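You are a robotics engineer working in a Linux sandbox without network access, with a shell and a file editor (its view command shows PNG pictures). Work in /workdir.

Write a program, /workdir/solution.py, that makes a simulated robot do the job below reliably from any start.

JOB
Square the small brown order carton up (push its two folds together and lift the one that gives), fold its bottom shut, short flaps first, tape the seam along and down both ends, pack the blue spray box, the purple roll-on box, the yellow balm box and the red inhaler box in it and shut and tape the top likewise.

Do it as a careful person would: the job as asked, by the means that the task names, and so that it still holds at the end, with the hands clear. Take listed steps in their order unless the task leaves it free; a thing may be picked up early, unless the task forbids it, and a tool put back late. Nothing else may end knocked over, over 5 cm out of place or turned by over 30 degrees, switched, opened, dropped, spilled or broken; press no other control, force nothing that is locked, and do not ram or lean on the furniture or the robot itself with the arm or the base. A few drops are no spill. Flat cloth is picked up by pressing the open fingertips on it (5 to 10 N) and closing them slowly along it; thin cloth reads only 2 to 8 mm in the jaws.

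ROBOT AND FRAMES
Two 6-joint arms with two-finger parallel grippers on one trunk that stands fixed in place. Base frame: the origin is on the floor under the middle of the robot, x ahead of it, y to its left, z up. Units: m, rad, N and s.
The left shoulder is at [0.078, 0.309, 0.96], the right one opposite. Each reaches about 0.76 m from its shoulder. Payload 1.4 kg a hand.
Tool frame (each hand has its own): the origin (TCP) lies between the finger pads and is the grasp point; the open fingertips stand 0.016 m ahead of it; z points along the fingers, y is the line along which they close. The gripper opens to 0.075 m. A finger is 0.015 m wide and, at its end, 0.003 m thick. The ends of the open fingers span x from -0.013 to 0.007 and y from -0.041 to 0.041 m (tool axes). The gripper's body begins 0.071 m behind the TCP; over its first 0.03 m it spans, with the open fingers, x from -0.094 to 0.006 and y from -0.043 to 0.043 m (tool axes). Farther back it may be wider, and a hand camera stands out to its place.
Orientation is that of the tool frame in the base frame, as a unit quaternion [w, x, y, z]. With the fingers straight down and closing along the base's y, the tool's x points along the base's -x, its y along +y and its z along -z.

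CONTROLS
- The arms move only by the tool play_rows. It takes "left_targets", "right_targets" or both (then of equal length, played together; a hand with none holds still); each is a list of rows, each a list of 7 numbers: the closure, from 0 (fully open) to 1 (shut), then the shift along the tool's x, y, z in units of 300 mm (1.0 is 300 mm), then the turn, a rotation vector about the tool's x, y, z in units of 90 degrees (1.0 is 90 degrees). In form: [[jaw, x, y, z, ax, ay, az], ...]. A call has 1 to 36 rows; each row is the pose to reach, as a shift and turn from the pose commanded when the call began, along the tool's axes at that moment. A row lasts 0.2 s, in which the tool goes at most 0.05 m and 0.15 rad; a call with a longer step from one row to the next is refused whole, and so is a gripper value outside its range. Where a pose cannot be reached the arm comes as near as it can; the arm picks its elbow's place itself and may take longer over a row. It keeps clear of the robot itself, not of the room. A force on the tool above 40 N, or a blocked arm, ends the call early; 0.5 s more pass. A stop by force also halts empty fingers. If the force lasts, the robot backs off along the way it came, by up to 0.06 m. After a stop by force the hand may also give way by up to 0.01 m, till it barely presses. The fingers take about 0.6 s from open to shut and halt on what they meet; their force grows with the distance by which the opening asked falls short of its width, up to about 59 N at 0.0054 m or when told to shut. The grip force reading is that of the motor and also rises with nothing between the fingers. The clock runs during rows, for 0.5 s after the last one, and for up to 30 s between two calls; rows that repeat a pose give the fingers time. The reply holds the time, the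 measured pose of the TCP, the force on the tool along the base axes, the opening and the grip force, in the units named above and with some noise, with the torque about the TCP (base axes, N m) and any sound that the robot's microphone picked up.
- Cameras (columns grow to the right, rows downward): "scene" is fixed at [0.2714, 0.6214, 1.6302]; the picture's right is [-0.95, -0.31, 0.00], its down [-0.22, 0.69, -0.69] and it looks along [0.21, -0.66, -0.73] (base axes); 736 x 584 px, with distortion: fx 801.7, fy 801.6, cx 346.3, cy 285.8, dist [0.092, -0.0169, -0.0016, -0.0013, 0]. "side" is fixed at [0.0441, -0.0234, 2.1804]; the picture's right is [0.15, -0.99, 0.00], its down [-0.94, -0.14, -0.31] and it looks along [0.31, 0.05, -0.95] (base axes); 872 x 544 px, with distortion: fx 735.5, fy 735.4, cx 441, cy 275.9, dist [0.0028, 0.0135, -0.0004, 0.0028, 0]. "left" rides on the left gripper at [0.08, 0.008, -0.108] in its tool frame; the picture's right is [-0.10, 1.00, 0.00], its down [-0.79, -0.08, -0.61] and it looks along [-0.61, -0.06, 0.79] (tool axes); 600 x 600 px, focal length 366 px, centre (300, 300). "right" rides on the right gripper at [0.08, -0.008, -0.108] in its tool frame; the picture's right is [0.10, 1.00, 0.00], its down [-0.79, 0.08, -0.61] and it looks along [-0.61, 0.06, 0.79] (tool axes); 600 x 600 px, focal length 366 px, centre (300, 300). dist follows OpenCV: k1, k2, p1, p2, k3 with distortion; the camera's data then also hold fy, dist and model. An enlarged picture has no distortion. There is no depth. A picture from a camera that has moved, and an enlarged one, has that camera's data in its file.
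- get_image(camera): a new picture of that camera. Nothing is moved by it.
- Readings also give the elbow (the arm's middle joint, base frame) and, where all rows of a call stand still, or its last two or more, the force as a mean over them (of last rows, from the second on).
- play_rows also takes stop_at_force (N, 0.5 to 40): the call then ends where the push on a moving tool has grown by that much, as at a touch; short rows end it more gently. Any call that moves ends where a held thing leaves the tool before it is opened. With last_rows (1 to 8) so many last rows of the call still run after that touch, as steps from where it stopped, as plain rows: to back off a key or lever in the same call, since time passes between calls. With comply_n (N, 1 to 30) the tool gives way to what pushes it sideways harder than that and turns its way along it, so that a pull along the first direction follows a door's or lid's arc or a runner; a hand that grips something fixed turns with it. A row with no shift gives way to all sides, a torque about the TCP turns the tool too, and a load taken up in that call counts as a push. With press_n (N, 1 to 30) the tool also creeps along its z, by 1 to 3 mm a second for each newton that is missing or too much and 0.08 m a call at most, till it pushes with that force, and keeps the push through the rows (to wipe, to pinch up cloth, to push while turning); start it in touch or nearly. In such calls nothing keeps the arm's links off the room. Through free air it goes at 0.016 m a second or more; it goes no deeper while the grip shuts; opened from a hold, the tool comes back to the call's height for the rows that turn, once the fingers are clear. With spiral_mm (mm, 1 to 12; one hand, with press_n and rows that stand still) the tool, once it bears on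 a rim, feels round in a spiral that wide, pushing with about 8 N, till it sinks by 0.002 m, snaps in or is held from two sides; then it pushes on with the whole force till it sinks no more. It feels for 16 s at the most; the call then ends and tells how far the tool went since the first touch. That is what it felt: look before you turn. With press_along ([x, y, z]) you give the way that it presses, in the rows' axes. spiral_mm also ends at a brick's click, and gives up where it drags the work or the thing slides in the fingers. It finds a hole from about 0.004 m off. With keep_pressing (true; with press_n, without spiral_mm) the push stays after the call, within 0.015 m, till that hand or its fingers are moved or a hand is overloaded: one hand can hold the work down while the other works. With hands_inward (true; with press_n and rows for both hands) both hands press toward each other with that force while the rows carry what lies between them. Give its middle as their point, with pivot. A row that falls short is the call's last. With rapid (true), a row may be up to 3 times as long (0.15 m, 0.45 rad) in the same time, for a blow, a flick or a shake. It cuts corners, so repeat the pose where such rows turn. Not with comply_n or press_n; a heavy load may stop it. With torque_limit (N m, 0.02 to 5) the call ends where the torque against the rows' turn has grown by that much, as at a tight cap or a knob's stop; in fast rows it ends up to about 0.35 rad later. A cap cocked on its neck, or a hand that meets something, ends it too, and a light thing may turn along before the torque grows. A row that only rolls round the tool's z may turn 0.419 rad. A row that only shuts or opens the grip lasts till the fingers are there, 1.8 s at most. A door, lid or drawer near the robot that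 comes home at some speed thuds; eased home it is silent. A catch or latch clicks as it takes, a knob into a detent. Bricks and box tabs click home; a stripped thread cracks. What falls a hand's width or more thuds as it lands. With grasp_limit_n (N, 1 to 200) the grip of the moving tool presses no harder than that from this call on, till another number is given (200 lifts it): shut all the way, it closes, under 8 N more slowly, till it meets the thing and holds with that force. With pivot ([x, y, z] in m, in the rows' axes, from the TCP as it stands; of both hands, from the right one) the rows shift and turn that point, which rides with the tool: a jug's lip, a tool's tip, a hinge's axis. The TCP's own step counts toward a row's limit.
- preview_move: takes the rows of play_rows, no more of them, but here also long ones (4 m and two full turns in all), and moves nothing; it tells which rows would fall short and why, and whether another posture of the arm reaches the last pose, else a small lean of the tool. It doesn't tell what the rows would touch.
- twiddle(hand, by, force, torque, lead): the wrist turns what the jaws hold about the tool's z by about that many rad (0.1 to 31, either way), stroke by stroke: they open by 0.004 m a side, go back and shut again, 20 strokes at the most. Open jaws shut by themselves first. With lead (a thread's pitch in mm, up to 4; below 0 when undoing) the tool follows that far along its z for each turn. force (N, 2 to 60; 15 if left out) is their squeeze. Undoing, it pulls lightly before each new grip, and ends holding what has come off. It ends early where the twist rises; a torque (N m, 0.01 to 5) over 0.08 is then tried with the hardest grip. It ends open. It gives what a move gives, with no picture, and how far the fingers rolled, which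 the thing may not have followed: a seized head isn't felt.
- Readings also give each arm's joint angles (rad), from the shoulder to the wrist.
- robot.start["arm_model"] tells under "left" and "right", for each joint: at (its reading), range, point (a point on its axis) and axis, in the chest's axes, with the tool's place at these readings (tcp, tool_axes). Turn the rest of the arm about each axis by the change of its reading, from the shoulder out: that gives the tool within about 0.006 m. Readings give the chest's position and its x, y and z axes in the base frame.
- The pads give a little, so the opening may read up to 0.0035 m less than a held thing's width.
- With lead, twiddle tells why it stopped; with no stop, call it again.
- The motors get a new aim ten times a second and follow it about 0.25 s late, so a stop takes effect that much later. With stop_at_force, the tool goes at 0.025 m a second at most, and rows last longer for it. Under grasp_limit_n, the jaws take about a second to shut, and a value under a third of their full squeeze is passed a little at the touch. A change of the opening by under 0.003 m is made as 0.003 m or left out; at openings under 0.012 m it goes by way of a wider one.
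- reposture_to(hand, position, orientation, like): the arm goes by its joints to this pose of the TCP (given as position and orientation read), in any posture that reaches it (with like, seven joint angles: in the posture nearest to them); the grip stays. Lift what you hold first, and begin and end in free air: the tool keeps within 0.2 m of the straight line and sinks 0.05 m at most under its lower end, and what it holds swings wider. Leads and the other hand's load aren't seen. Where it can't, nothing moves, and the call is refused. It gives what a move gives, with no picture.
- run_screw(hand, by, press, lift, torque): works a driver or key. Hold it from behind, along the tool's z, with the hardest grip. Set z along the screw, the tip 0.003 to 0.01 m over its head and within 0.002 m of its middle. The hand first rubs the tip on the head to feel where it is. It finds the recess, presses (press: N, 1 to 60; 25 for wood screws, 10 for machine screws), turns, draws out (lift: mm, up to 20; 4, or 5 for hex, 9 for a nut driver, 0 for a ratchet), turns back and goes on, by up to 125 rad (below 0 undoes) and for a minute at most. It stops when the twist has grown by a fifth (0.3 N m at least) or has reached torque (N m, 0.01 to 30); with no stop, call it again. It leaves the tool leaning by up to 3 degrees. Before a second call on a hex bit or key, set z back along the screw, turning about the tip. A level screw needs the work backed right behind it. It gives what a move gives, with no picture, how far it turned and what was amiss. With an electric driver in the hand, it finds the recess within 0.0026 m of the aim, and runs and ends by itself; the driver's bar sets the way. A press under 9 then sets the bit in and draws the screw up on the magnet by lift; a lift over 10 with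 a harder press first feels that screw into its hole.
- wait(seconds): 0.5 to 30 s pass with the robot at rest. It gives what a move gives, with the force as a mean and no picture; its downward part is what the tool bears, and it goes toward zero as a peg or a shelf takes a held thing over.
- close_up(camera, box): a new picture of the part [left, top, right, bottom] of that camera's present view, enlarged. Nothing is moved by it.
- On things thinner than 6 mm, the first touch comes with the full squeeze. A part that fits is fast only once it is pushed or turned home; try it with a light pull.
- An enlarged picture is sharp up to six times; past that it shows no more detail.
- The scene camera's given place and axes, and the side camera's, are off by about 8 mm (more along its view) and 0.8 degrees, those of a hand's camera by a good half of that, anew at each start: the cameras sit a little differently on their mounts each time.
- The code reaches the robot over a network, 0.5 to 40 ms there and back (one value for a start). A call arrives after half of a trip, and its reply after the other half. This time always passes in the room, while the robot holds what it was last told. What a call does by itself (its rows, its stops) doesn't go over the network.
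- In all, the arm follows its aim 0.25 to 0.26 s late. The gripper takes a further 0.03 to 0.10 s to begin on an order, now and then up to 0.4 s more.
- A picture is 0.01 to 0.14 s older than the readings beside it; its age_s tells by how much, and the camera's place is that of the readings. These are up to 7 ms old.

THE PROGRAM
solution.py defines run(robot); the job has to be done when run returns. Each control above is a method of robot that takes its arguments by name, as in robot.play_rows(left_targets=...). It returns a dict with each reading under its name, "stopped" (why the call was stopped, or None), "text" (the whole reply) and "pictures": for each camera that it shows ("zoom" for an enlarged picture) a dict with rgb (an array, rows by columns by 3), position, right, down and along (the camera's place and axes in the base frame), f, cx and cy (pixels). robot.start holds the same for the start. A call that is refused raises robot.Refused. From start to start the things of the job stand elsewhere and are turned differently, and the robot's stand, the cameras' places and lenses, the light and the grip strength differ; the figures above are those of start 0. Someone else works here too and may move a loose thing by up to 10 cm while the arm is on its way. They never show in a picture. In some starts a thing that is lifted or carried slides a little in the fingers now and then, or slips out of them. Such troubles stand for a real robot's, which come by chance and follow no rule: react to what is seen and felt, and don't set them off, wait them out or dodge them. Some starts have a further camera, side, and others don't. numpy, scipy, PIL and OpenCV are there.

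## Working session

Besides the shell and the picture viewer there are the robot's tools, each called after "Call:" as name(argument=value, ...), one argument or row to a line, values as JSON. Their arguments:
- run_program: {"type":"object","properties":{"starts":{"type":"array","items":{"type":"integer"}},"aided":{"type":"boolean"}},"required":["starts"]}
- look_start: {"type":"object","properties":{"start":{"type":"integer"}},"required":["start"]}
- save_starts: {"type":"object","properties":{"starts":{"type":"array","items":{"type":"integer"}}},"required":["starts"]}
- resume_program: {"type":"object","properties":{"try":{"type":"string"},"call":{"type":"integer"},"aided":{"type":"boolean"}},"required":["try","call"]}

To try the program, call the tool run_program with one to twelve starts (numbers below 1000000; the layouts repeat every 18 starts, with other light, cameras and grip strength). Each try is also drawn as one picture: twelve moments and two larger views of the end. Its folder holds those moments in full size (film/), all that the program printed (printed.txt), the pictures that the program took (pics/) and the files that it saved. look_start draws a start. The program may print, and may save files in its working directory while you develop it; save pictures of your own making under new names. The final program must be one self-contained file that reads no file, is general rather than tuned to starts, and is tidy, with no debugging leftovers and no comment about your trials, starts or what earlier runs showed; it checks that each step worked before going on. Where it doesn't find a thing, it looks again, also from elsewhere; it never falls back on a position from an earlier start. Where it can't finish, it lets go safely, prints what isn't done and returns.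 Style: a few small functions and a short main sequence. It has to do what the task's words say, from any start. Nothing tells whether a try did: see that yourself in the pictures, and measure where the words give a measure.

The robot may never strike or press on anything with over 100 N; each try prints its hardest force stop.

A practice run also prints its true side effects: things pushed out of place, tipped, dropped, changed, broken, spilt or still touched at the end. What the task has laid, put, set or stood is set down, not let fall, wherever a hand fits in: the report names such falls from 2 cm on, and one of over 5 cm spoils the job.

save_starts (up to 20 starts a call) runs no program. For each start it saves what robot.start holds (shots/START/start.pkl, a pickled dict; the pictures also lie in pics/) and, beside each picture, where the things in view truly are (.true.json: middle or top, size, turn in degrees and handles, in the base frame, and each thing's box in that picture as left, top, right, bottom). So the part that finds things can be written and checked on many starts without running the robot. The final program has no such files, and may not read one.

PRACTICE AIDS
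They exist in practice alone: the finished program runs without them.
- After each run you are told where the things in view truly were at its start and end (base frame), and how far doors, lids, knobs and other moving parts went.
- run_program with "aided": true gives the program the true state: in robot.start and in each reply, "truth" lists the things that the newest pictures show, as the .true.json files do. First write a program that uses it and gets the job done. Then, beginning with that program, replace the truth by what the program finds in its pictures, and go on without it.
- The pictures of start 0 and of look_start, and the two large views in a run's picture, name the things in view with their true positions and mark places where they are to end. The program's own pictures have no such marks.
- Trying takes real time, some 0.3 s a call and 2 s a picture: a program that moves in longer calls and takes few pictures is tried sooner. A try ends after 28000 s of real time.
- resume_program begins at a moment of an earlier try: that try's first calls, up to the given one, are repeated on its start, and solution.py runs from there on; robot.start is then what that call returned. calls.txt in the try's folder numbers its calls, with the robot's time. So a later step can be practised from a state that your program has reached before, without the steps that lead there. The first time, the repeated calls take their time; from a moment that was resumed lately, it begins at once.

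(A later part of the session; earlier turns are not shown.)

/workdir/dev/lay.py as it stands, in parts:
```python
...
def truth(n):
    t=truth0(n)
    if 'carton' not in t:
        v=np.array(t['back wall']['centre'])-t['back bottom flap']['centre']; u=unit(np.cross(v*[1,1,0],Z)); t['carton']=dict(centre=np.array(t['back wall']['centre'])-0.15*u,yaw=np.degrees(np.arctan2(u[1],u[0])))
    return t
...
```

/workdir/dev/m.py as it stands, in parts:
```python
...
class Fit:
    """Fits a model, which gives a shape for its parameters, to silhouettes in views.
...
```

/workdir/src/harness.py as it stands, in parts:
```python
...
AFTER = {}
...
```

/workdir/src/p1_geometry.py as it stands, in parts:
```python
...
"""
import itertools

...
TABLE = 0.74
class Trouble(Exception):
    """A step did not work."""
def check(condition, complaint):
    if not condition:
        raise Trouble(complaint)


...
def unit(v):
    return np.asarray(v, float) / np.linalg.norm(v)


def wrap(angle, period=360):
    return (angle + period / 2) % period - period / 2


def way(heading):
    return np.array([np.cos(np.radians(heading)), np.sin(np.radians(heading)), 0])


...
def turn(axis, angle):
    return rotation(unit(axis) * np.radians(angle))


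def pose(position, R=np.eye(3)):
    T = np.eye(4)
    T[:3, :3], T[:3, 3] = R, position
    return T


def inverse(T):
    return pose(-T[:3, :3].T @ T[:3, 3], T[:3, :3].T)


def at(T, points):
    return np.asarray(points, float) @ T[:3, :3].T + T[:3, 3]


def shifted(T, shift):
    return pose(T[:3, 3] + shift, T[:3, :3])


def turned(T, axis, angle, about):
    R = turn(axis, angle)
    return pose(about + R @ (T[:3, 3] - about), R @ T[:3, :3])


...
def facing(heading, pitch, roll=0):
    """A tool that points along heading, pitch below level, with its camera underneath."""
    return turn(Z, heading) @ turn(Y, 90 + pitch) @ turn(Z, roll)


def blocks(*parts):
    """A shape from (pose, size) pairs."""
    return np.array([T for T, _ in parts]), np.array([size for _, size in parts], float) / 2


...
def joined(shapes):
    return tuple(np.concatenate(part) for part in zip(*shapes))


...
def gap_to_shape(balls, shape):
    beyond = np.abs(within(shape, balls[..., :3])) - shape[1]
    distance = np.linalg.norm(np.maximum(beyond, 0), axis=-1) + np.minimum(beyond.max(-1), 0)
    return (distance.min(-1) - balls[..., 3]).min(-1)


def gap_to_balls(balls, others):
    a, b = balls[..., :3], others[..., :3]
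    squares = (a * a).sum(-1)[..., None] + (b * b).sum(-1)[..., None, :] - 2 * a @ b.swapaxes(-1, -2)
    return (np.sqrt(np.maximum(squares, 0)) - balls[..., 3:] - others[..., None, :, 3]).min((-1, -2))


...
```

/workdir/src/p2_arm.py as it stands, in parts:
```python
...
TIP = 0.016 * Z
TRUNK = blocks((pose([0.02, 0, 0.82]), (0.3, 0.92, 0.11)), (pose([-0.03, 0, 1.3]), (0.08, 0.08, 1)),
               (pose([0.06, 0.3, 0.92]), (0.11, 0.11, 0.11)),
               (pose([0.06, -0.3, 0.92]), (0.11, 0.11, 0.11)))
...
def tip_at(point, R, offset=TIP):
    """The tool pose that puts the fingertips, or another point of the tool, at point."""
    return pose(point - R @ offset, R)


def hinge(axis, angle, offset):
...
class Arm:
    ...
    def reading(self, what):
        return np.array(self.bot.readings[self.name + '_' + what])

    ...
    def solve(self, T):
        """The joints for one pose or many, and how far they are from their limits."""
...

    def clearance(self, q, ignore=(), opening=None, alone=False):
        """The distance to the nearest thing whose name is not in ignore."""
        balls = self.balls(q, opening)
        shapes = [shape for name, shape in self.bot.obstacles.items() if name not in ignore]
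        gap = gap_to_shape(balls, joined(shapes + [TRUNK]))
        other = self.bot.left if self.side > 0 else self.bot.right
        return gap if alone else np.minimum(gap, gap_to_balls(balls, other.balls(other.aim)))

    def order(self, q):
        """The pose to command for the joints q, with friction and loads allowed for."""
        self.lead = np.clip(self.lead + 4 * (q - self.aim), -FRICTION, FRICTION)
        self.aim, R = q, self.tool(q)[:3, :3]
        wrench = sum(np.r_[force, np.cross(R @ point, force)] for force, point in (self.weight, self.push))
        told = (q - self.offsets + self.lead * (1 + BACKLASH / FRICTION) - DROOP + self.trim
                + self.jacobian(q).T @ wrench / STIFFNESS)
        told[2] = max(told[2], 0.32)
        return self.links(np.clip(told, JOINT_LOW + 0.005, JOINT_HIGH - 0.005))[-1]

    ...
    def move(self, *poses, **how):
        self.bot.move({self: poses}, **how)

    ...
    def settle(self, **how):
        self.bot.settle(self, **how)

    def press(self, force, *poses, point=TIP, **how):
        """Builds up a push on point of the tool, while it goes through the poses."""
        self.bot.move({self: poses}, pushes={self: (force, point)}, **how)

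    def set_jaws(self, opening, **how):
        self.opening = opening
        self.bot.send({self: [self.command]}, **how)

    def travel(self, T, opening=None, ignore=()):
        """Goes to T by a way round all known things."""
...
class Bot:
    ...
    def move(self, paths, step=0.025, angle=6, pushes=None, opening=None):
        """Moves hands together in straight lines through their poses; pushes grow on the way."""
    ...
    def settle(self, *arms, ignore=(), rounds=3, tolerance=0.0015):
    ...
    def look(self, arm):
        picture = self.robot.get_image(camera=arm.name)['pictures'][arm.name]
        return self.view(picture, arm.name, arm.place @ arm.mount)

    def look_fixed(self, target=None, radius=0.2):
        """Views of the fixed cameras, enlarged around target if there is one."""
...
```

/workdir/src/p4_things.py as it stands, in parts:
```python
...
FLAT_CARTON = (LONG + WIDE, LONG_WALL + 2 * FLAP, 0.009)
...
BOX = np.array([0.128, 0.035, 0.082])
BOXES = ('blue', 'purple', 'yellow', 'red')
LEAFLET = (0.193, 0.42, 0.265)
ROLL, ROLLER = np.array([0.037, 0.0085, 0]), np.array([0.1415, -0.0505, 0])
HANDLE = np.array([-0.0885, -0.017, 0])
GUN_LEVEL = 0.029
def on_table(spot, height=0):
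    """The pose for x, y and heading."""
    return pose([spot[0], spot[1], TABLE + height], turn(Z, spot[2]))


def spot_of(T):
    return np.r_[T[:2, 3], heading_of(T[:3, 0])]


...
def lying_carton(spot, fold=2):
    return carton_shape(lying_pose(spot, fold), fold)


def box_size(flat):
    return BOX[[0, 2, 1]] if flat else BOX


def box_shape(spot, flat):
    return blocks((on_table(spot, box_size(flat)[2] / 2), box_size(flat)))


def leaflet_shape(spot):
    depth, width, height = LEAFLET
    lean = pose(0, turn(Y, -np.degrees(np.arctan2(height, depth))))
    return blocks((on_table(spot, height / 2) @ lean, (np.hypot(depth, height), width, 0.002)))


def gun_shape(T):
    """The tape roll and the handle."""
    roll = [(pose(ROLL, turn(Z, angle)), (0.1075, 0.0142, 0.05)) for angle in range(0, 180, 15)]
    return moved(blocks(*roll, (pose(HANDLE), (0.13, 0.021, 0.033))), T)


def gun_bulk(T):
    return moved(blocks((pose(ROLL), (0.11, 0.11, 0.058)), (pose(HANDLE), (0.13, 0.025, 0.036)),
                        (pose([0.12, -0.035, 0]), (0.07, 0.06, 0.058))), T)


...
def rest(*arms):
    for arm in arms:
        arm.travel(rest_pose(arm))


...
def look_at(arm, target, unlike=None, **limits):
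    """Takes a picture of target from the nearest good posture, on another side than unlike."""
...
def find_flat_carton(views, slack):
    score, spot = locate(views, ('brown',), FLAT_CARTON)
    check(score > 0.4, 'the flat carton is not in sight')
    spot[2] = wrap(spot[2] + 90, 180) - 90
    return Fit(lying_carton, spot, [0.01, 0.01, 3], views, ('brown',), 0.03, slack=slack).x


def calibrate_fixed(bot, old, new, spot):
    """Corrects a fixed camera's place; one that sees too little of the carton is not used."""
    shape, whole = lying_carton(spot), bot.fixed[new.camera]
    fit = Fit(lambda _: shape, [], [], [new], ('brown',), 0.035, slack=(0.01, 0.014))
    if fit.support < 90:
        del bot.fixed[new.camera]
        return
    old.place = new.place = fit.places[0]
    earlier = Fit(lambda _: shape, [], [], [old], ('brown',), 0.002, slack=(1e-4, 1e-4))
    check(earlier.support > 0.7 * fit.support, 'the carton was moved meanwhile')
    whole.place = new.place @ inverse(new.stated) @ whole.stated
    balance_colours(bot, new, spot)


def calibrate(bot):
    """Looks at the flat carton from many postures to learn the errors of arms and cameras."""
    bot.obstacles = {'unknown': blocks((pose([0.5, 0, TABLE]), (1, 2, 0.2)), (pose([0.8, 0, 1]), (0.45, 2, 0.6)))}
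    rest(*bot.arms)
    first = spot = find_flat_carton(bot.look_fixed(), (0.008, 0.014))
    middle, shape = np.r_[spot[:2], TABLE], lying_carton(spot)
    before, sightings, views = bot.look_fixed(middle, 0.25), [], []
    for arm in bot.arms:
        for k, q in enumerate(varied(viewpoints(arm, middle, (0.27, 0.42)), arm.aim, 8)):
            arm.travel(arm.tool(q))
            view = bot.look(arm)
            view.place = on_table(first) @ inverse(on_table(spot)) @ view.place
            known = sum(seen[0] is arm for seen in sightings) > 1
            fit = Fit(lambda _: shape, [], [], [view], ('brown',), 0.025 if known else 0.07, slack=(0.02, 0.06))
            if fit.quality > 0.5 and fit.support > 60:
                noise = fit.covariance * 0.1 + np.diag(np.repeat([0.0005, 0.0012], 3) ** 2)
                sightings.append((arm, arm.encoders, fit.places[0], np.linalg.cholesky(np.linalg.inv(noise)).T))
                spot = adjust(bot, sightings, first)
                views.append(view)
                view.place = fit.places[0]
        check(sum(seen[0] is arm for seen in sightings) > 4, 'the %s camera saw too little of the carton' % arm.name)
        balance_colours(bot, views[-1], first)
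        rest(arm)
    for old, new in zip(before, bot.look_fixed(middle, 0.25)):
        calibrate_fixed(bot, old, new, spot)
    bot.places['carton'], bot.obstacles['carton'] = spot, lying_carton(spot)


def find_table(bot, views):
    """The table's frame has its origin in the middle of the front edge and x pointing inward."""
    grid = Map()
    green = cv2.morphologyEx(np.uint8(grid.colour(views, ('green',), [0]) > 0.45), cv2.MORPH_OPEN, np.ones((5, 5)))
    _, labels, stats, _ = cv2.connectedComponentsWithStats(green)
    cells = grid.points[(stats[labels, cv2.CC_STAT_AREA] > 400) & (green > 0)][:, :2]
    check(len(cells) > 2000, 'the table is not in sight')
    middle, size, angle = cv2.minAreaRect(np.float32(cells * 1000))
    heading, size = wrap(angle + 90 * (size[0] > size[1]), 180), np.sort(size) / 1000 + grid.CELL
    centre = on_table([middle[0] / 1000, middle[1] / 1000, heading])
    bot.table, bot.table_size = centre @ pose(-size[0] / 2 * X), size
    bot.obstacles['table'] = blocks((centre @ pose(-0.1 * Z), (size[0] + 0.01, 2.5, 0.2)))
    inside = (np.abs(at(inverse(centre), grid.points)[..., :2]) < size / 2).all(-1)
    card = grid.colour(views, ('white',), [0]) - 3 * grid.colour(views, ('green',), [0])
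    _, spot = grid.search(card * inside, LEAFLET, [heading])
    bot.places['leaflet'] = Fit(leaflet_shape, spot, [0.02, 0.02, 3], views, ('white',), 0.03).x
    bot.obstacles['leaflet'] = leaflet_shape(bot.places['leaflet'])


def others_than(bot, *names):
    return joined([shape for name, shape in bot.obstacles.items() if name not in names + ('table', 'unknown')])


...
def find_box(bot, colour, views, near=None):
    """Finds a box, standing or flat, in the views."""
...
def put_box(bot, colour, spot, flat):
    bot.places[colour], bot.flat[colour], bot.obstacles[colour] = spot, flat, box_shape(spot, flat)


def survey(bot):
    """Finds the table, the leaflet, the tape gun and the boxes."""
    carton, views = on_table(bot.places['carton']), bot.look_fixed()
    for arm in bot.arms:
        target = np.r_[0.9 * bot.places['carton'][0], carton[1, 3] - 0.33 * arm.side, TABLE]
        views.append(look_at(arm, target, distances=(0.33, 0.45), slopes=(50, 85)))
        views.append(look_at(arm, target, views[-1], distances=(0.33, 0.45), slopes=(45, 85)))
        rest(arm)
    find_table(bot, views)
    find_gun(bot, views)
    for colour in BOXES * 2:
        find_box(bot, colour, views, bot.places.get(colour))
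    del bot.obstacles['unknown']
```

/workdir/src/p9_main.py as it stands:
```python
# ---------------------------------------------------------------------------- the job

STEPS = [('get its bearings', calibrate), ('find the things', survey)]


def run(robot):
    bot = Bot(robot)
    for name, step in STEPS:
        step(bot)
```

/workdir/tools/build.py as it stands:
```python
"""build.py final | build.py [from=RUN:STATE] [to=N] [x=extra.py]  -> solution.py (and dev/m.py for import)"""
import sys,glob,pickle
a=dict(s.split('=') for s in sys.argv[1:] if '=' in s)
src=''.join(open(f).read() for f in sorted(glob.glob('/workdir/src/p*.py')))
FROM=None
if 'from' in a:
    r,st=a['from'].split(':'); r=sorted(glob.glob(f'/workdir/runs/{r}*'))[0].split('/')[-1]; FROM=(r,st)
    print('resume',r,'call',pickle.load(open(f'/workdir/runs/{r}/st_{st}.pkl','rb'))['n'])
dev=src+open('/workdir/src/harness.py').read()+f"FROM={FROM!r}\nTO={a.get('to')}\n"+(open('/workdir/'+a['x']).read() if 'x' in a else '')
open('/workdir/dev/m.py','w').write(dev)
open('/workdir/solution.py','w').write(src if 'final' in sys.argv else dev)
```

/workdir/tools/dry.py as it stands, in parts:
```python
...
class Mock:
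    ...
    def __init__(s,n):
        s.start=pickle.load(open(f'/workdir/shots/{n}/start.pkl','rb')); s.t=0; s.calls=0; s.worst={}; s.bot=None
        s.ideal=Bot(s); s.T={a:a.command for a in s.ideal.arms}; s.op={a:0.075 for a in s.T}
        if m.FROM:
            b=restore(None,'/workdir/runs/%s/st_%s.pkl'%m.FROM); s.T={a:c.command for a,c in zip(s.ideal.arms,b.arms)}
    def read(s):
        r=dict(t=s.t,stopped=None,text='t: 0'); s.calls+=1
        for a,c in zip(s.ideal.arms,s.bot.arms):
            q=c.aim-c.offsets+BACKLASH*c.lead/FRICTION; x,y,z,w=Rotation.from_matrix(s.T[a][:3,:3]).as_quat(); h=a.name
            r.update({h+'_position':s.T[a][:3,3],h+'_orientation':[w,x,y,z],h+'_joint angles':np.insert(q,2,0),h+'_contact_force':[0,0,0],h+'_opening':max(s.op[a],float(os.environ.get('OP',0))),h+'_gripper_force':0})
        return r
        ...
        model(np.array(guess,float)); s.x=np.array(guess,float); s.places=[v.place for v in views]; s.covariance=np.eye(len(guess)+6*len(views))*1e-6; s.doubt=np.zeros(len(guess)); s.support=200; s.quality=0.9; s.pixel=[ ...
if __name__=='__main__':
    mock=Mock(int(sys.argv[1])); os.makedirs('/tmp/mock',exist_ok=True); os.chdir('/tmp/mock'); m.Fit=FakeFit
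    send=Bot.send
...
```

View /workdir/v/a.png

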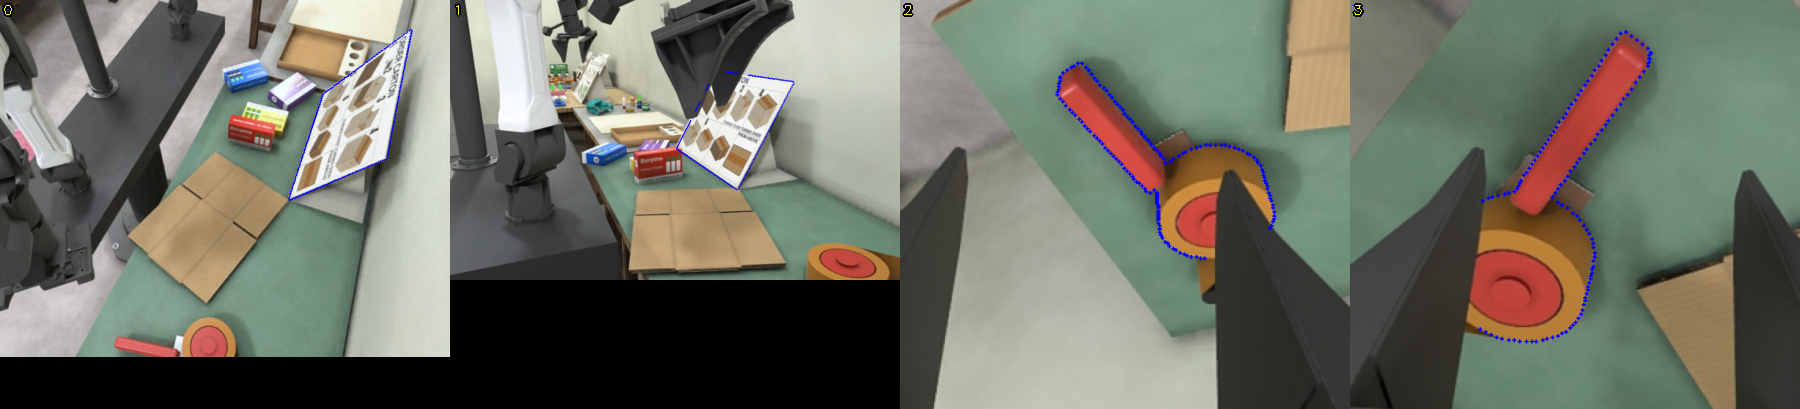

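View /workdir/v/b.png

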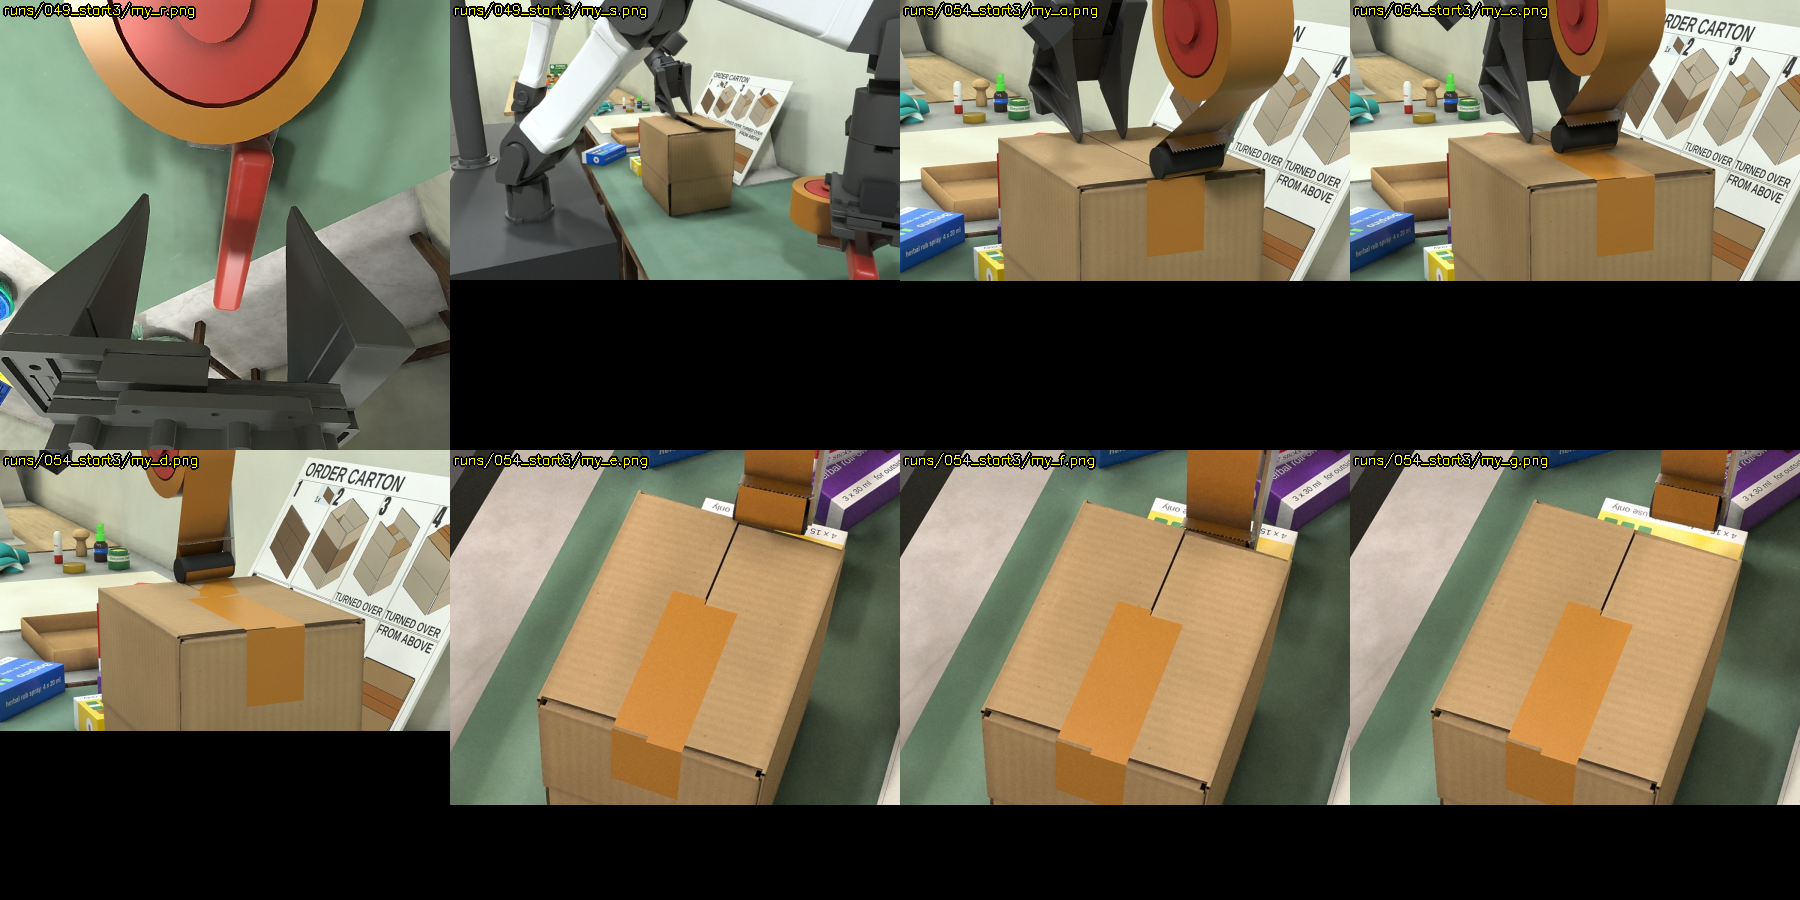

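```bash
cd /workdir
python3 - <<'E'
p='src/p2_arm.py'; s=open(p).read()
a=s.index("    def clearance(self"); b=s.index("    def order(self")
s=s[:a]+'''    def clearance(self, q, ignore=(), opening=None, alone=False, touch=None):
        """The gap to the nearest thing not named in ignore; the fingers' ends may meet the shape touch."""
        balls = self.balls(q, opening)
        shapes = [shape for name, shape in self.bot.obstacles.items() if name not in ignore]
        gap = gap_to_shape(balls, joined(shapes + [TRUNK]))
        if touch is not None:
            gap = np.minimum(gap, gap_to_shape(balls[..., balls.reshape(-1, *balls.shape[-2:])[0, :, 3] > 0.009, :], touch))
        other = self.bot.left if self.side > 0 else self.bot.right
        return gap if alone else np.minimum(gap, gap_to_balls(balls, other.balls(other.aim)))

    def rate(self, options, alone=True, **how):
        """For each series of poses its least gap, or a tenth of its joints' room; 0.02 is plenty."""
        q, room = self.solve(options)
        scores = np.minimum(room.min(1) / 10, 0.02)
        good = np.flatnonzero(scores > 0)
        for part in np.array_split(good, len(good) // 100 + 1) if len(good) else ():
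            scores[part] = np.minimum(scores[part], self.clearance(q[part], alone=alone, **how).min(1))
        return scores

    def raised(self, T, height):
        """T lifted, and leaned outward as far as the wrist needs it."""
        T = shifted(T, height * Z)
        axis = np.cross(T[:3, 3] - self.shoulder, Z)
        options = np.array([turned(T, axis, angle, T[:3, 3]) for angle in range(0, 45, 2)])
        return options[np.minimum(self.solve(options)[1], 0.06).argmax()]

'''+s[b:]
open(p,'w').write(s)
p='src/p4_things.py'; s=open(p).read()
s=s.replace("LEAFLET = (0.193, 0.42, 0.265)","LEAFLET, LEAFLET_LEAN = (0.193, 0.42, 0.267), 30")
s=s.replace("HANDLE = np.array([-0.0885, -0.017, 0])","HANDLE = np.array([-0.0885, -0.017, -0.002])")
a=s.index("def leaflet_shape"); b=s.index("def gun_shape")
s=s[:a]+'''def leaflet_shape(spot):
    depth, width, height = LEAFLET
    slope = turn(Y, LEAFLET_LEAN - 90)
    length = height / slope[2, 0]
    return blocks((on_table(spot) @ pose(-depth / 2 * X, slope) @ pose(length / 2 * X), (length, width, 0.002)))


def block_on_table(spot, size):
    return blocks((on_table(spot, size[2] / 2), size))


'''+s[b:]
s=s.replace("    return blocks((on_table(spot, box_size(flat)[2] / 2), box_size(flat)))","    return block_on_table(spot, box_size(flat))")
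s=s.replace("    bot.obstacles['leaflet'] = leaflet_shape(bot.places['leaflet'])","""    bot.obstacles['leaflet'] = joined([leaflet_shape(bot.places['leaflet']),
                                       block_on_table(bot.places['leaflet'], LEAFLET[:2] + (0.02,))])
    bot.obstacles['wall'] = blocks((bot.table @ pose((size[0] + 0.1) * X), (0.2, 2.5, 2)))""")
s=s.replace("names + ('table', 'unknown')","names + ('table', 'wall', 'unknown')")
s=s.replace("    bot.places['carton'], bot.obstacles['carton'] = spot, lying_carton(spot)","    put_flat_carton(bot, spot)")
s=s.replace("def calibrate_fixed(",'''def put_flat_carton(bot, spot):
    bot.places['carton'], bot.obstacles['carton'] = spot, block_on_table(spot, FLAT_CARTON)


def calibrate_fixed(''')
s=s.replace('''def survey(bot):''','''def track_box(bot, colour, *arms):
    """Looks at a box where it should be, and farther afield if it is not there."""
    spot, flat = bot.places[colour], bot.flat[colour]
    middle = on_table(spot, 0.03)[:3, 3]
    views = [bot.look(arm) for arm in arms] + bot.look_fixed(middle)
    fit = Fit(lambda s: box_shape(s, flat), spot, [0.01, 0.01, 8], views, (colour, 'white'), 0.012,
              others_than(bot, colour))
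    if fit.quality > 0.55 and fit.support > 40 and (fit.doubt < [0.002, 0.002, 2]).all():
        return put_box(bot, colour, fit.x, flat)
    arm = arms[0] if arms else min(bot.arms, key=lambda a: np.linalg.norm(a.shoulder - middle))
    bot.obstacles['unknown'] = block_on_table(spot, (0.3, 0.3, 0.085))
    try:
        views.append(look_at(arm, middle, distances=(0.25, 0.45), slopes=(40, 85)))
        views.append(look_at(arm, middle, views[-1], distances=(0.25, 0.45), slopes=(30, 85)))
    finally:
        del bot.obstacles['unknown']
    find_box(bot, colour, views)


def survey(bot):''')
open(p,'w').write(s)
E
cat > src/p5_boxes.py <<'E'
# ---------------------------------------------------------------------------- sliding, clamping, carrying

TABLE_FRICTION = 0.27
TURN_PER_METRE = {'carton': 200, 'box': 330}


def table_spot(bot, x, y, heading):
    return spot_of(bot.table @ pose([x, y, 0], turn(Z, heading)))


def in_table(bot, spot):
    return spot_of(inverse(bot.table) @ on_table(spot))


def near_spot(a, b, distance, angle):
    return np.linalg.norm(a[:2] - b[:2]) < distance and abs(wrap(a[2] - b[2], 180)) < angle


def footing(bot, spots, size, ignore):
    """For a rectangle at each spot, the gap to other things and how far its middle is on the table."""
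    spots = np.asarray(spots)
    u, v = (np.linspace(-side / 2, side / 2, int(side / 0.02) + 2) for side in size[:2])
    rim = np.array([(a, b, 0.005, 1) for a in u for b in v if a in u[[0, -1]] or b in v[[0, len(v) // 2, -1]]])
    frames = hinge(2, np.radians(spots[..., 2]), spots * [1, 1, 0] + TABLE * Z)
    gap = gap_to_shape(rim @ frames.swapaxes(-1, -2) * [1, 1, 1, 0], others_than(bot, *ignore))
    middle = at(inverse(bot.table), frames[..., :3, 3])[..., :2] - [bot.table_size[0] / 2, 0]
    return gap, (bot.table_size / 2 - np.abs(middle)).min(-1)


def stroke(start, goal, via=None):
    """Spots along a way on the table, turning evenly with the distance."""
    corners = np.array([start[:2]] + ([] if via is None else [via]) + [goal[:2]])
    along = np.r_[0, np.cumsum(np.linalg.norm(np.diff(corners, axis=0), axis=1) + 1e-6)]
    return np.c_[corners, start[2] + wrap(goal[2] - start[2], 180) * along / along[-1]], along[-1]


def can_slide(bot, name, size, spots):
    """Whether the way keeps off other things and on the table, or gets no worse than it begins."""
    fine = np.concatenate([np.linspace(a, b, 7) for a, b in zip(spots, spots[1:])])
    gap, inside = footing(bot, fine, size, (name,))
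    return gap.min() > min(gap[0] - 0.002, 0.006) and inside.min() > min(inside[0] - 0.002, 0.045)


def slide_grip(arm, name, size, spots):
    """The best way to press open fingertips on a flat thing all along spots, in its top's frame."""
    if name == 'carton':
        points, swings = [np.array([x, y, 0]) for x in (0, -0.07, 0.07) for y in (0, -0.04)], range(0, 360, 30)
    else:
        points, swings = [0 * X, 0.02 * X, -0.02 * X], [a + b for a in (0, 180) for b in (0, 20, -20, 40, -40, 55, -55)]
    choices = list(itertools.product(points, swings, (0, 12, -12, 24, -24, 36, -36, -48)))
    grips = np.array([tip_at(point, facing(swing, 90 - lean)) for point, swing, lean in choices])
    tops = np.array([on_table(spot, size[2]) for spot in spots])
    scores = arm.rate(tops @ grips[:, None], ignore=(name, 'table'), opening=0.07,
                      touch=joined([bot_table(arm), block_on_table(spots[0], size)]))
    best = (scores - [0.02 * np.linalg.norm(point) + 5e-5 * abs(lean) for point, _, lean in choices]).argmax()
    return grips[best] if scores[best] > 0.006 else None


def bot_table(arm):
    return arm.bot.obstacles['table']


def slide(arm, name, size, spots, grip, force=11):
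    """Drags a flat thing through spots with the fingertips, which are above the first."""
    poses = [on_table(spot, size[2]) @ grip for spot in spots]
    arm.move(shifted(poses[0], 0.008 * Z))
    arm.settle()
    arm.press(-force * Z, poses[0], step=0.004)
    for a, b, T in zip(spots, spots[1:], poses[1:]):
        arm.press(-force * Z + TABLE_FRICTION * force * unit(np.r_[(b - a)[:2], 1e-9]))
        arm.move(T, step=0.012, angle=4)
    arm.press(0 * Z)
    arm.move(arm.raised(poses[-1], 0.03), arm.raised(poses[-1], 0.09))
    del arm.bot.obstacles[name]


def hover(arm, T, opening, height=0.09):
    """Brings a hand above T, and the other one out of its way."""
    other = arm.bot.left if arm.side > 0 else arm.bot.right
    rest(other)
    arm.travel(arm.raised(T, height), opening)


def track_flat_carton(bot, *arms):
    spot = bot.places['carton']
    middle = np.r_[spot[:2], TABLE]
    views = [bot.look(arm) for arm in arms] + bot.look_fixed(middle, 0.3)
    fit = Fit(lying_carton, spot, [0.02, 0.02, 8], views, ('brown',), 0.03, others_than(bot, 'carton'))
    if fit.quality < 0.55 or fit.support < 80 or (fit.doubt > [0.002, 0.002, 1]).any():
        views.append(look_at(bot.right, middle, distances=(0.3, 0.45), slopes=(50, 85)))
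        fit.x = find_flat_carton(views, (0.001, 0.003))
    put_flat_carton(bot, fit.x)


def slide_carton(bot, goal, distance, angle):
    """Brings the flat carton near a spot, stroke by stroke."""
    arm = bot.right
    for _ in range(8):
        start = bot.places['carton']
        if near_spot(start, goal, distance, angle):
            return
        vias = [None] + [(start + goal)[:2] / 2 + r * way(a)[:2] for r in (0.03, 0.05, 0.07, 0.1) for a in range(0, 360, 30)]
        needed = abs(wrap(goal[2] - start[2], 180)) / TURN_PER_METRE['carton']
        ways = sorted((stroke(start, goal, via) for via in vias), key=lambda w: max(w[1], 3 * needed - 2 * w[1]))
        grips = ((spots, slide_grip(arm, 'carton', FLAT_CARTON, spots)) for spots, _ in ways
                 if can_slide(bot, 'carton', FLAT_CARTON, spots))
        spots, grip = next((found for found in grips if found[1] is not None), (None, None))
        check(grip is not None, 'there is no way to slide the carton')
        hover(arm, on_table(start, FLAT_CARTON[2]) @ grip, 0.07, 0.15)
        track_flat_carton(bot, arm)
        if near_spot(bot.places['carton'], start, 0.01, 3):
            hover(arm, on_table(start, FLAT_CARTON[2]) @ grip, 0.07, 0.06)
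            slide(arm, 'carton', FLAT_CARTON, spots, grip)
            put_flat_carton(bot, spots[-1])
            arm.move(arm.raised(arm.goal, 0.08))
            track_flat_carton(bot, arm)
    check(near_spot(bot.places['carton'], goal, 2 * distance, 2 * angle), 'the carton does not follow the hand')


def shift_carton_aside(bot):
    """Makes room in the middle of the table by sliding the carton toward the tape gun."""
    spots = np.array([table_spot(bot, 0.105, y, -90) for y in np.arange(-0.25, 0.1, 0.005)])
    gap, _ = footing(bot, spots, FLAT_CARTON, ('carton',) + BOXES)
    slide_carton(bot, spots[(gap > 0.02).argmax()], 0.015, 5)


class Clamp:
    """Both hands' shut fingertips on the two ends of a thing's x axis, which rolls between them.

    frames are the thing's poses along the way and rolls how far it has rolled at each.
    """

    def __init__(self, bot, name, contact, frames, rolls, size):
        self.bot, self.frames, self.paths, self.signs, self.score = bot, np.array(frames), {}, {}, 1
        toward_left = np.sign(frames[0][:3, 0] @ (bot.left.shoulder - bot.right.shoulder))
        for arm in bot.arms:
            sign = self.signs[arm] = -arm.side * toward_left
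            tools, costs = clamp_tools(sign, tuple(contact), tuple(rolls))
            options = self.frames @ tools
            scores = arm.rate(options, ignore=(name,), opening=0, touch=blocks((frames[0], size)))
            best = (np.minimum(scores, 0.012) - costs - (scores < 0.004)).argmax()
            self.paths[arm], self.score = options[best], min(self.score, min(scores[best], 0.012) - costs[best] / 2)
            if scores[best] < 0.004:
                self.score = -1
                return

    def outside(self, index, distance):
        return {arm: shifted(path[index], distance * self.signs[arm] * self.frames[index][:3, 0])
                for arm, path in self.paths.items()}

    def hover(self, height):
        for arm, T in self.outside(0, 0.012).items():
            arm.travel(arm.raised(T, height), 0)

    def squeeze(self, index, force, lift=0, **how):
        self.bot.move({arm: [path[index]] for arm, path in self.paths.items()}, **how, pushes={
            arm: (lift / 2 * Z - force * sign * self.frames[index][:3, 0], TIP) for arm, sign in self.signs.items()})

    def play(self, force, weight, height):
        self.bot.move({arm: [T] for arm, T in self.outside(0, 0.012).items()}, step=0.015)
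        self.bot.settle(*self.paths)
        self.squeeze(0, force, step=0.003)
        for index in range(1, len(self.frames)):
            self.squeeze(index, force, weight * (index < len(self.frames) - 1), step=0.008, angle=4)
        self.squeeze(-1, 0, step=0.003)
        self.bot.move({arm: [T, arm.raised(T, height)] for arm, T in self.outside(-1, 0.014).items()}, step=0.015)


@functools.cache
def clamp_tools(sign, contact, rolls):
    """Ways to hold a tool against one end, in the thing's frames, and what speaks against each."""
    choices = list(itertools.product((1, 0.7, 0.4), (30, 42, 55), range(-75, 46, 15), (-135, -90, -45, 0, 45, 90, 135)))
    point = np.array(contact) * [sign, 1, 1]
    tools = [[tip_at(point, turn(X, start + (follow - 1) * roll) @ facing(90 + 90 * sign, 90 - lean, spin))
              for roll in rolls] for follow, lean, start, spin in choices]
    return np.array(tools), np.array([0.008 * (1 - follow) + 1e-4 * abs(lean - 42) for follow, lean, _, _ in choices])


def tumbling(bot, colour, spot):
    """The better of the two ways to stand a flat box on a long side: the clamp and where it ends."""
    found, size, rolls = [], box_size(True), (0, 30, 60, 90)
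    for heading in (spot[2], spot[2] + 180):
        start = on_table(np.r_[spot[:2], heading], size[2] / 2)
        edge = at(start, -size / 2 * [0, 1, 1])
        frames = [turned(start, start[:3, 0], roll, edge) for roll in rolls]
        end = spot_of(frames[-1])
        gap, inside = footing(bot, [end], BOX, (colour,))
        if gap[0] > 0.006 and inside[0] > 0.04:
            found.append((Clamp(bot, colour, (size[0] / 2 + 0.002, 0.028, 0.002), frames, rolls, size), end))
    return max(found, key=lambda way_up: way_up[0].score, default=(None, None))


def tumble(bot, colour):
    start = bot.places[colour]
    tumbling(bot, colour, start)[0].hover(0.1)
    track_box(bot, colour, *bot.arms)
    if not (bot.flat[colour] and near_spot(bot.places[colour], start, 0.01, 6)):
        return
    clamp, end = tumbling(bot, colour, bot.places[colour])
    check(clamp and clamp.score > 0, 'the %s box cannot be stood up where it is' % colour)
    clamp.hover(0.06)
    clamp.play(5, 0.8, 0.06)
    put_box(bot, colour, end, False)
    track_box(bot, colour, *bot.arms)


def slide_box(bot, arm, colour, spots, grip):
    size = box_size(True)
    hover(arm, on_table(spots[0], size[2]) @ grip, 0.07)
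    track_box(bot, colour, arm)
    if bot.flat[colour] and near_spot(bot.places[colour], spots[0], 0.006, 5):
        hover(arm, on_table(spots[0], size[2]) @ grip, 0.07, 0.06)
        slide(arm, colour, size, spots, grip)
        put_box(bot, colour, spots[-1], True)
        track_box(bot, colour, arm)


def slide_to_tumble(bot, colour, wanted):
    """A short slide to where a flat box can be stood up well: arm, spots and grip, or None."""
    start, size = bot.places[colour], box_size(True)
    goals = []
    for x, y, swing in itertools.product(np.arange(0.06, 0.28, 0.03), np.arange(-0.1, 0.3, 0.03), range(-90, 91, 15)):
        goal = np.r_[table_spot(bot, x, y, 0)[:2], start[2] + swing]
        length = np.linalg.norm((goal - start)[:2])
        if abs(swing) < TURN_PER_METRE['box'] * length:
            goals.append((0.3 * length + np.linalg.norm(goal[:2] - [0.38, -0.02]) + abs(wrap(goal[2] - 90, 180)) / 400, goal))
    goals = np.array([goal for _, goal in sorted(goals, key=lambda pair: pair[0])])
    gap, _ = footing(bot, goals, size + [0.04, 0, 0], (colour,))
    free = (spots for goal in goals[gap > 0.006] for spots in [stroke(start, goal)[0]] if can_slide(bot, colour, size, spots))
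    for spots in itertools.islice(free, 25):
        clamp, _ = tumbling(bot, colour, spots[-1])
        for arm in bot.arms if clamp and clamp.score > wanted else ():
            grip = slide_grip(arm, colour, size, spots)
            if grip is not None:
                return arm, colour, spots, grip


def box_grips(choices, depth):
    return np.array([tip_at([offset * np.cos(np.radians(flip)), 0, BOX[2] - depth], facing(flip, 90 - lean))
                     for flip, offset, lean in choices])


def carry_grip(arm, colour, *spots):
    """The best grip on a standing box that serves at all spots: its score, pose and opening."""
    choices = list(itertools.product((0, 180), (0, -0.02, 0.02), (0, 10, -10, 20, 30, 40, 48)))
    grips, found = box_grips(choices, 0.03), []
    options = np.array([on_table(spot, lift) for spot in spots for lift in (0, 0.04)]) @ grips[:, None]
    costs = np.array([0.05 * abs(offset) + 4e-5 * abs(lean) for _, offset, lean in choices])
    for opening in (0.06, 0.048):
        scores = np.minimum(arm.rate(options, ignore=(colour,), opening=opening), 0.008)
        best = (scores - costs - (scores < 0.001)).argmax()
        found.append((scores[best], grips[best], opening))
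    return max(found, key=lambda grip: grip[0] + grip[2] / 4)


def pick_box(bot, arm, colour, grip, opening, lift):
    """Grips and lifts a standing box; false if it is not where it was."""
    start = bot.places[colour]
    hover(arm, on_table(start) @ grip, opening)
    track_box(bot, colour, arm)
    if bot.flat[colour] or not near_spot(bot.places[colour], start, 0.01, 6):
        return False
    T = on_table(np.r_[bot.places[colour][:2], start[2] + wrap(bot.places[colour][2] - start[2], 180)]) @ grip
    arm.travel(arm.raised(T, 0.045), ignore=(colour,))
    arm.settle()
    arm.move(T, step=0.008)
    arm.settle(rounds=1)
    arm.set_jaws(0, grasp_limit_n=30)
    arm.opening = 0
    check(abs(arm.reading('opening') - 0.034) < 0.005, 'the %s box was not gripped' % colour)
    del bot.obstacles[colour]
    cells = np.array(list(itertools.product((-0.05, -0.017, 0.017, 0.05), [0], (0.018, 0.041, 0.064))))
    arm.cargo = np.c_[at(inverse(grip), cells), np.full(len(cells), 0.02)]
    arm.weight = (1.2 * Z, at(inverse(grip), BOX[2] / 2 * Z))
    arm.move(arm.raised(T, 0.03), arm.raised(T, lift), step=0.015)
    return True


def let_go(arm, opening):
    arm.weight, arm.cargo = (0 * Z, TIP), arm.cargo[:0]
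    arm.move()
    arm.set_jaws(opening)


def carry_box(bot, arm, colour, goal, grip, opening):
    if not pick_box(bot, arm, colour, grip, opening, 0.1):
        return
    T = on_table(goal) @ grip
    arm.travel(arm.raised(T, 0.1))
    arm.move(arm.raised(T, 0.03), shifted(T, 0.01 * Z), step=0.015)
    arm.settle()
    arm.move(shifted(T, -0.002 * Z), step=0.003)
    let_go(arm, opening)
    put_box(bot, colour, goal, False)
    arm.move(arm.raised(T, 0.04), arm.raised(T, 0.09), step=0.015)
    track_box(bot, colour, arm)


def carry_to_any(bot, arm, colour, goals, then=None, margin=0.025):
    """The first goal to which the arm can carry a box, and from which then could take it."""
    start = bot.places[colour]
    if carry_grip(arm, colour, start)[0] < 0.001:
        return None
    gap, inside = footing(bot, goals, BOX, (colour,))
    for spot in np.array(goals)[(gap > margin) & (inside > 0.05)][:40]:
        if then is None or carry_grip(then, colour, spot)[0] > 0.007:
            for goal in (spot, spot + [0, 0, 180]):
                score, grip, opening = carry_grip(arm, colour, start, goal)
                if score > 0.001:
                    return arm, colour, goal, grip, opening


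def stored(bot, colour):
    x, y, _ = in_table(bot, bot.places[colour])
    return not bot.flat[colour] and x > 0.31 and y < 0.03


def next_box_move(bot, colours):
    """What to do next to get one of these boxes standing at the back of the table."""
    store = [table_spot(bot, x, y, 0) for x in (0.345, 0.37) for y in np.arange(-0.24, 0.01, 0.01)]
    middle = [table_spot(bot, x, y, heading) for x in np.arange(0.08, 0.26, 0.03)
              for y in np.arange(-0.1, 0.4, 0.03) for heading in (0, 30, -30)]
    middle.sort(key=lambda spot: np.linalg.norm(spot[:2] - [0.37, -0.02]))
    colours = sorted(colours, key=lambda colour: bot.places[colour][1])
    standing, flat = [c for c in colours if not bot.flat[c]], [c for c in colours if bot.flat[c]]
    for colour in standing:
        yield carry_box, carry_to_any(bot, bot.right, colour, store, margin=0.03)
    for colour in standing:
        yield carry_box, carry_to_any(bot, bot.left, colour, middle, bot.right)
    for wanted in (0.007, 0.002):
        for colour in flat:
            clamp, _ = tumbling(bot, colour, bot.places[colour])
            yield tumble, clamp and clamp.score > wanted - 0.002 and (colour,)
        for colour in flat:
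            yield slide_box, slide_to_tumble(bot, colour, wanted)


def store_boxes(bot):
    """Stands all boxes up at the back of the table, out of the carton's way."""
    for _ in range(30):
        colours = [colour for colour in BOXES if not stored(bot, colour)]
        if not colours:
            return
        action, details = next((move for move in next_box_move(bot, colours) if move[1]), (None, None))
        check(action, 'there is no way to move the boxes')
        action(bot, *details)
    raise Trouble('the boxes could not be stood aside')


E
sed -i 's/^import itertools/import functools\nimport itertools/' src/p1_geometry.py
python3 - <<'E'
p='/workdir/src/p9_main.py'; s=open(p).read()
s=s.replace("('find the things', survey)]","('find the things', survey), ('slide the carton aside', shift_carton_aside),\n         ('stand the boxes aside', store_boxes)]")
open(p,'w').write(s)
p='/workdir/src/harness.py'; s=open(p).read()
s+='''
def logged(name):
    f = globals()[name]
    def g(bot, *a, **k):
        t = time.time(); r = f(bot, *a, **k); c = next((x for x in a if isinstance(x, str)), None)
        print(' ', bot.robot.n, name, *[x.name for x in a if isinstance(x, Arm)], c, c and bot.places[c], c and 'flat' * bot.flat[c], '%.0fs' % (time.time() - t)); return r
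    globals()[name] = g
for _n in ('carry_box', 'slide_box', 'tumble'): logged(_n)
'''
open(p,'w').write(s)
p='/workdir/tools/dry.py'; s=open(p).read()
s=s.replace("if __name__=='__main__':\n    mock=Mock(int(sys.argv[1]));","""def from_truth(n):
    import lay; t=lay.truth(n)
    def survey(bot):
        bot.table=on_table([0.325+lay.OFF[n][0],-0.165+lay.OFF[n][1],0]) if n in lay.OFF else on_table([0.183,-0.135,-45]); bot.table_size=size=np.array([0.52,0.985])
        bot.places['leaflet']=table_spot(bot,0.413,0.285,0); bot.places['gun']=table_spot(bot,0.224,-0.356,10)
        bot.obstacles={'table':blocks((bot.table@pose([0.26,0,-0.1]),(0.53,2.5,0.2))),'leaflet':joined([leaflet_shape(bot.places['leaflet']),block_on_table(bot.places['leaflet'],LEAFLET[:2]+(0.02,))]),'wall':blocks((bot.table@pose(0.62*X),(0.2,2.5,2))),'gun':gun_bulk(on_table(bot.places['gun'],GUN_LEVEL))}
        k=t['carton']; put_flat_carton(bot,np.r_[(np.array(k['centre'])+0.075*way(k['yaw']))[:2],k['yaw']])
        for name,b in t.items():
            if name.endswith('box') and name.split()[0] in BOXES: put_box(bot,name.split()[0],np.r_[b['centre'][:2],b['yaw']],b['centre'][2]<0.77)
        rest(*bot.arms)
    m.STEPS[:2]=[('-',lambda b:None),('-',survey)]; m.AFTER.clear()
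if __name__=='__main__':
    if not m.FROM: from_truth(int(sys.argv[1]))
    mock=Mock(int(sys.argv[1]));""")
s=s.replace("max(s.op[a],float(os.environ.get('OP',0)))","s.op[a] or (0.034 if s.limit==30 else 0.021 if s.limit==200 else 0.004)").replace("s.bot=None\n","s.bot=None; s.limit=0\n").replace("        n=0\n","        n=0; s.limit=kw.get('grasp_limit_n',s.limit)\n")
open(p,'w').write(s)
E
python3 tools/build.py; time V=1 python3 tools/dry.py 3
```

```text
done 0 - real 0s
== state 1 call 0 t=0
done 1 - real 0s
== state 2 call 2 t=8
done 2 slide the carton aside real 0s
== state 3 call 21 t=26
  39 carry_box right red [ 0.57  -0.395  0.   ]  0s
  55 slide_box left yellow [ 0.375  0.035 32.   ] flat 0s
  74 tumble yellow [   0.344    0.085 -148.   ]  1s
  93 carry_box right yellow [  0.57   -0.325 180.   ]  0s
  109 slide_box left purple [  0.375   0.035 -88.   ] flat 0s
  129 tumble purple [  0.317   0.033 -88.   ]  1s
  147 carry_box right purple [  0.57   -0.255 180.   ]  0s
  163 slide_box left blue [ 0.375  0.035 88.   ] flat 0s
  182 tumble blue [  0.317   0.037 -92.   ]  0s
  200 carry_box right blue [  0.57   -0.185 180.   ]  0s
done 3 stand the boxes aside real 6s
== state 4 call 200 t=259

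t=259 calls=128 {'arms': (0.068, ['squeeze:1184']), 'trunkL': (0.028, ['squeeze:1184']), 'trunkR': (0.013, ['squeeze:1184']), 'roomL': (0.077, ['hover:1181']), 'roomR': (0.17, ['hover:1181'])}
real	0m7.331s
user	0m6.925s
sys	0m0.443s
```

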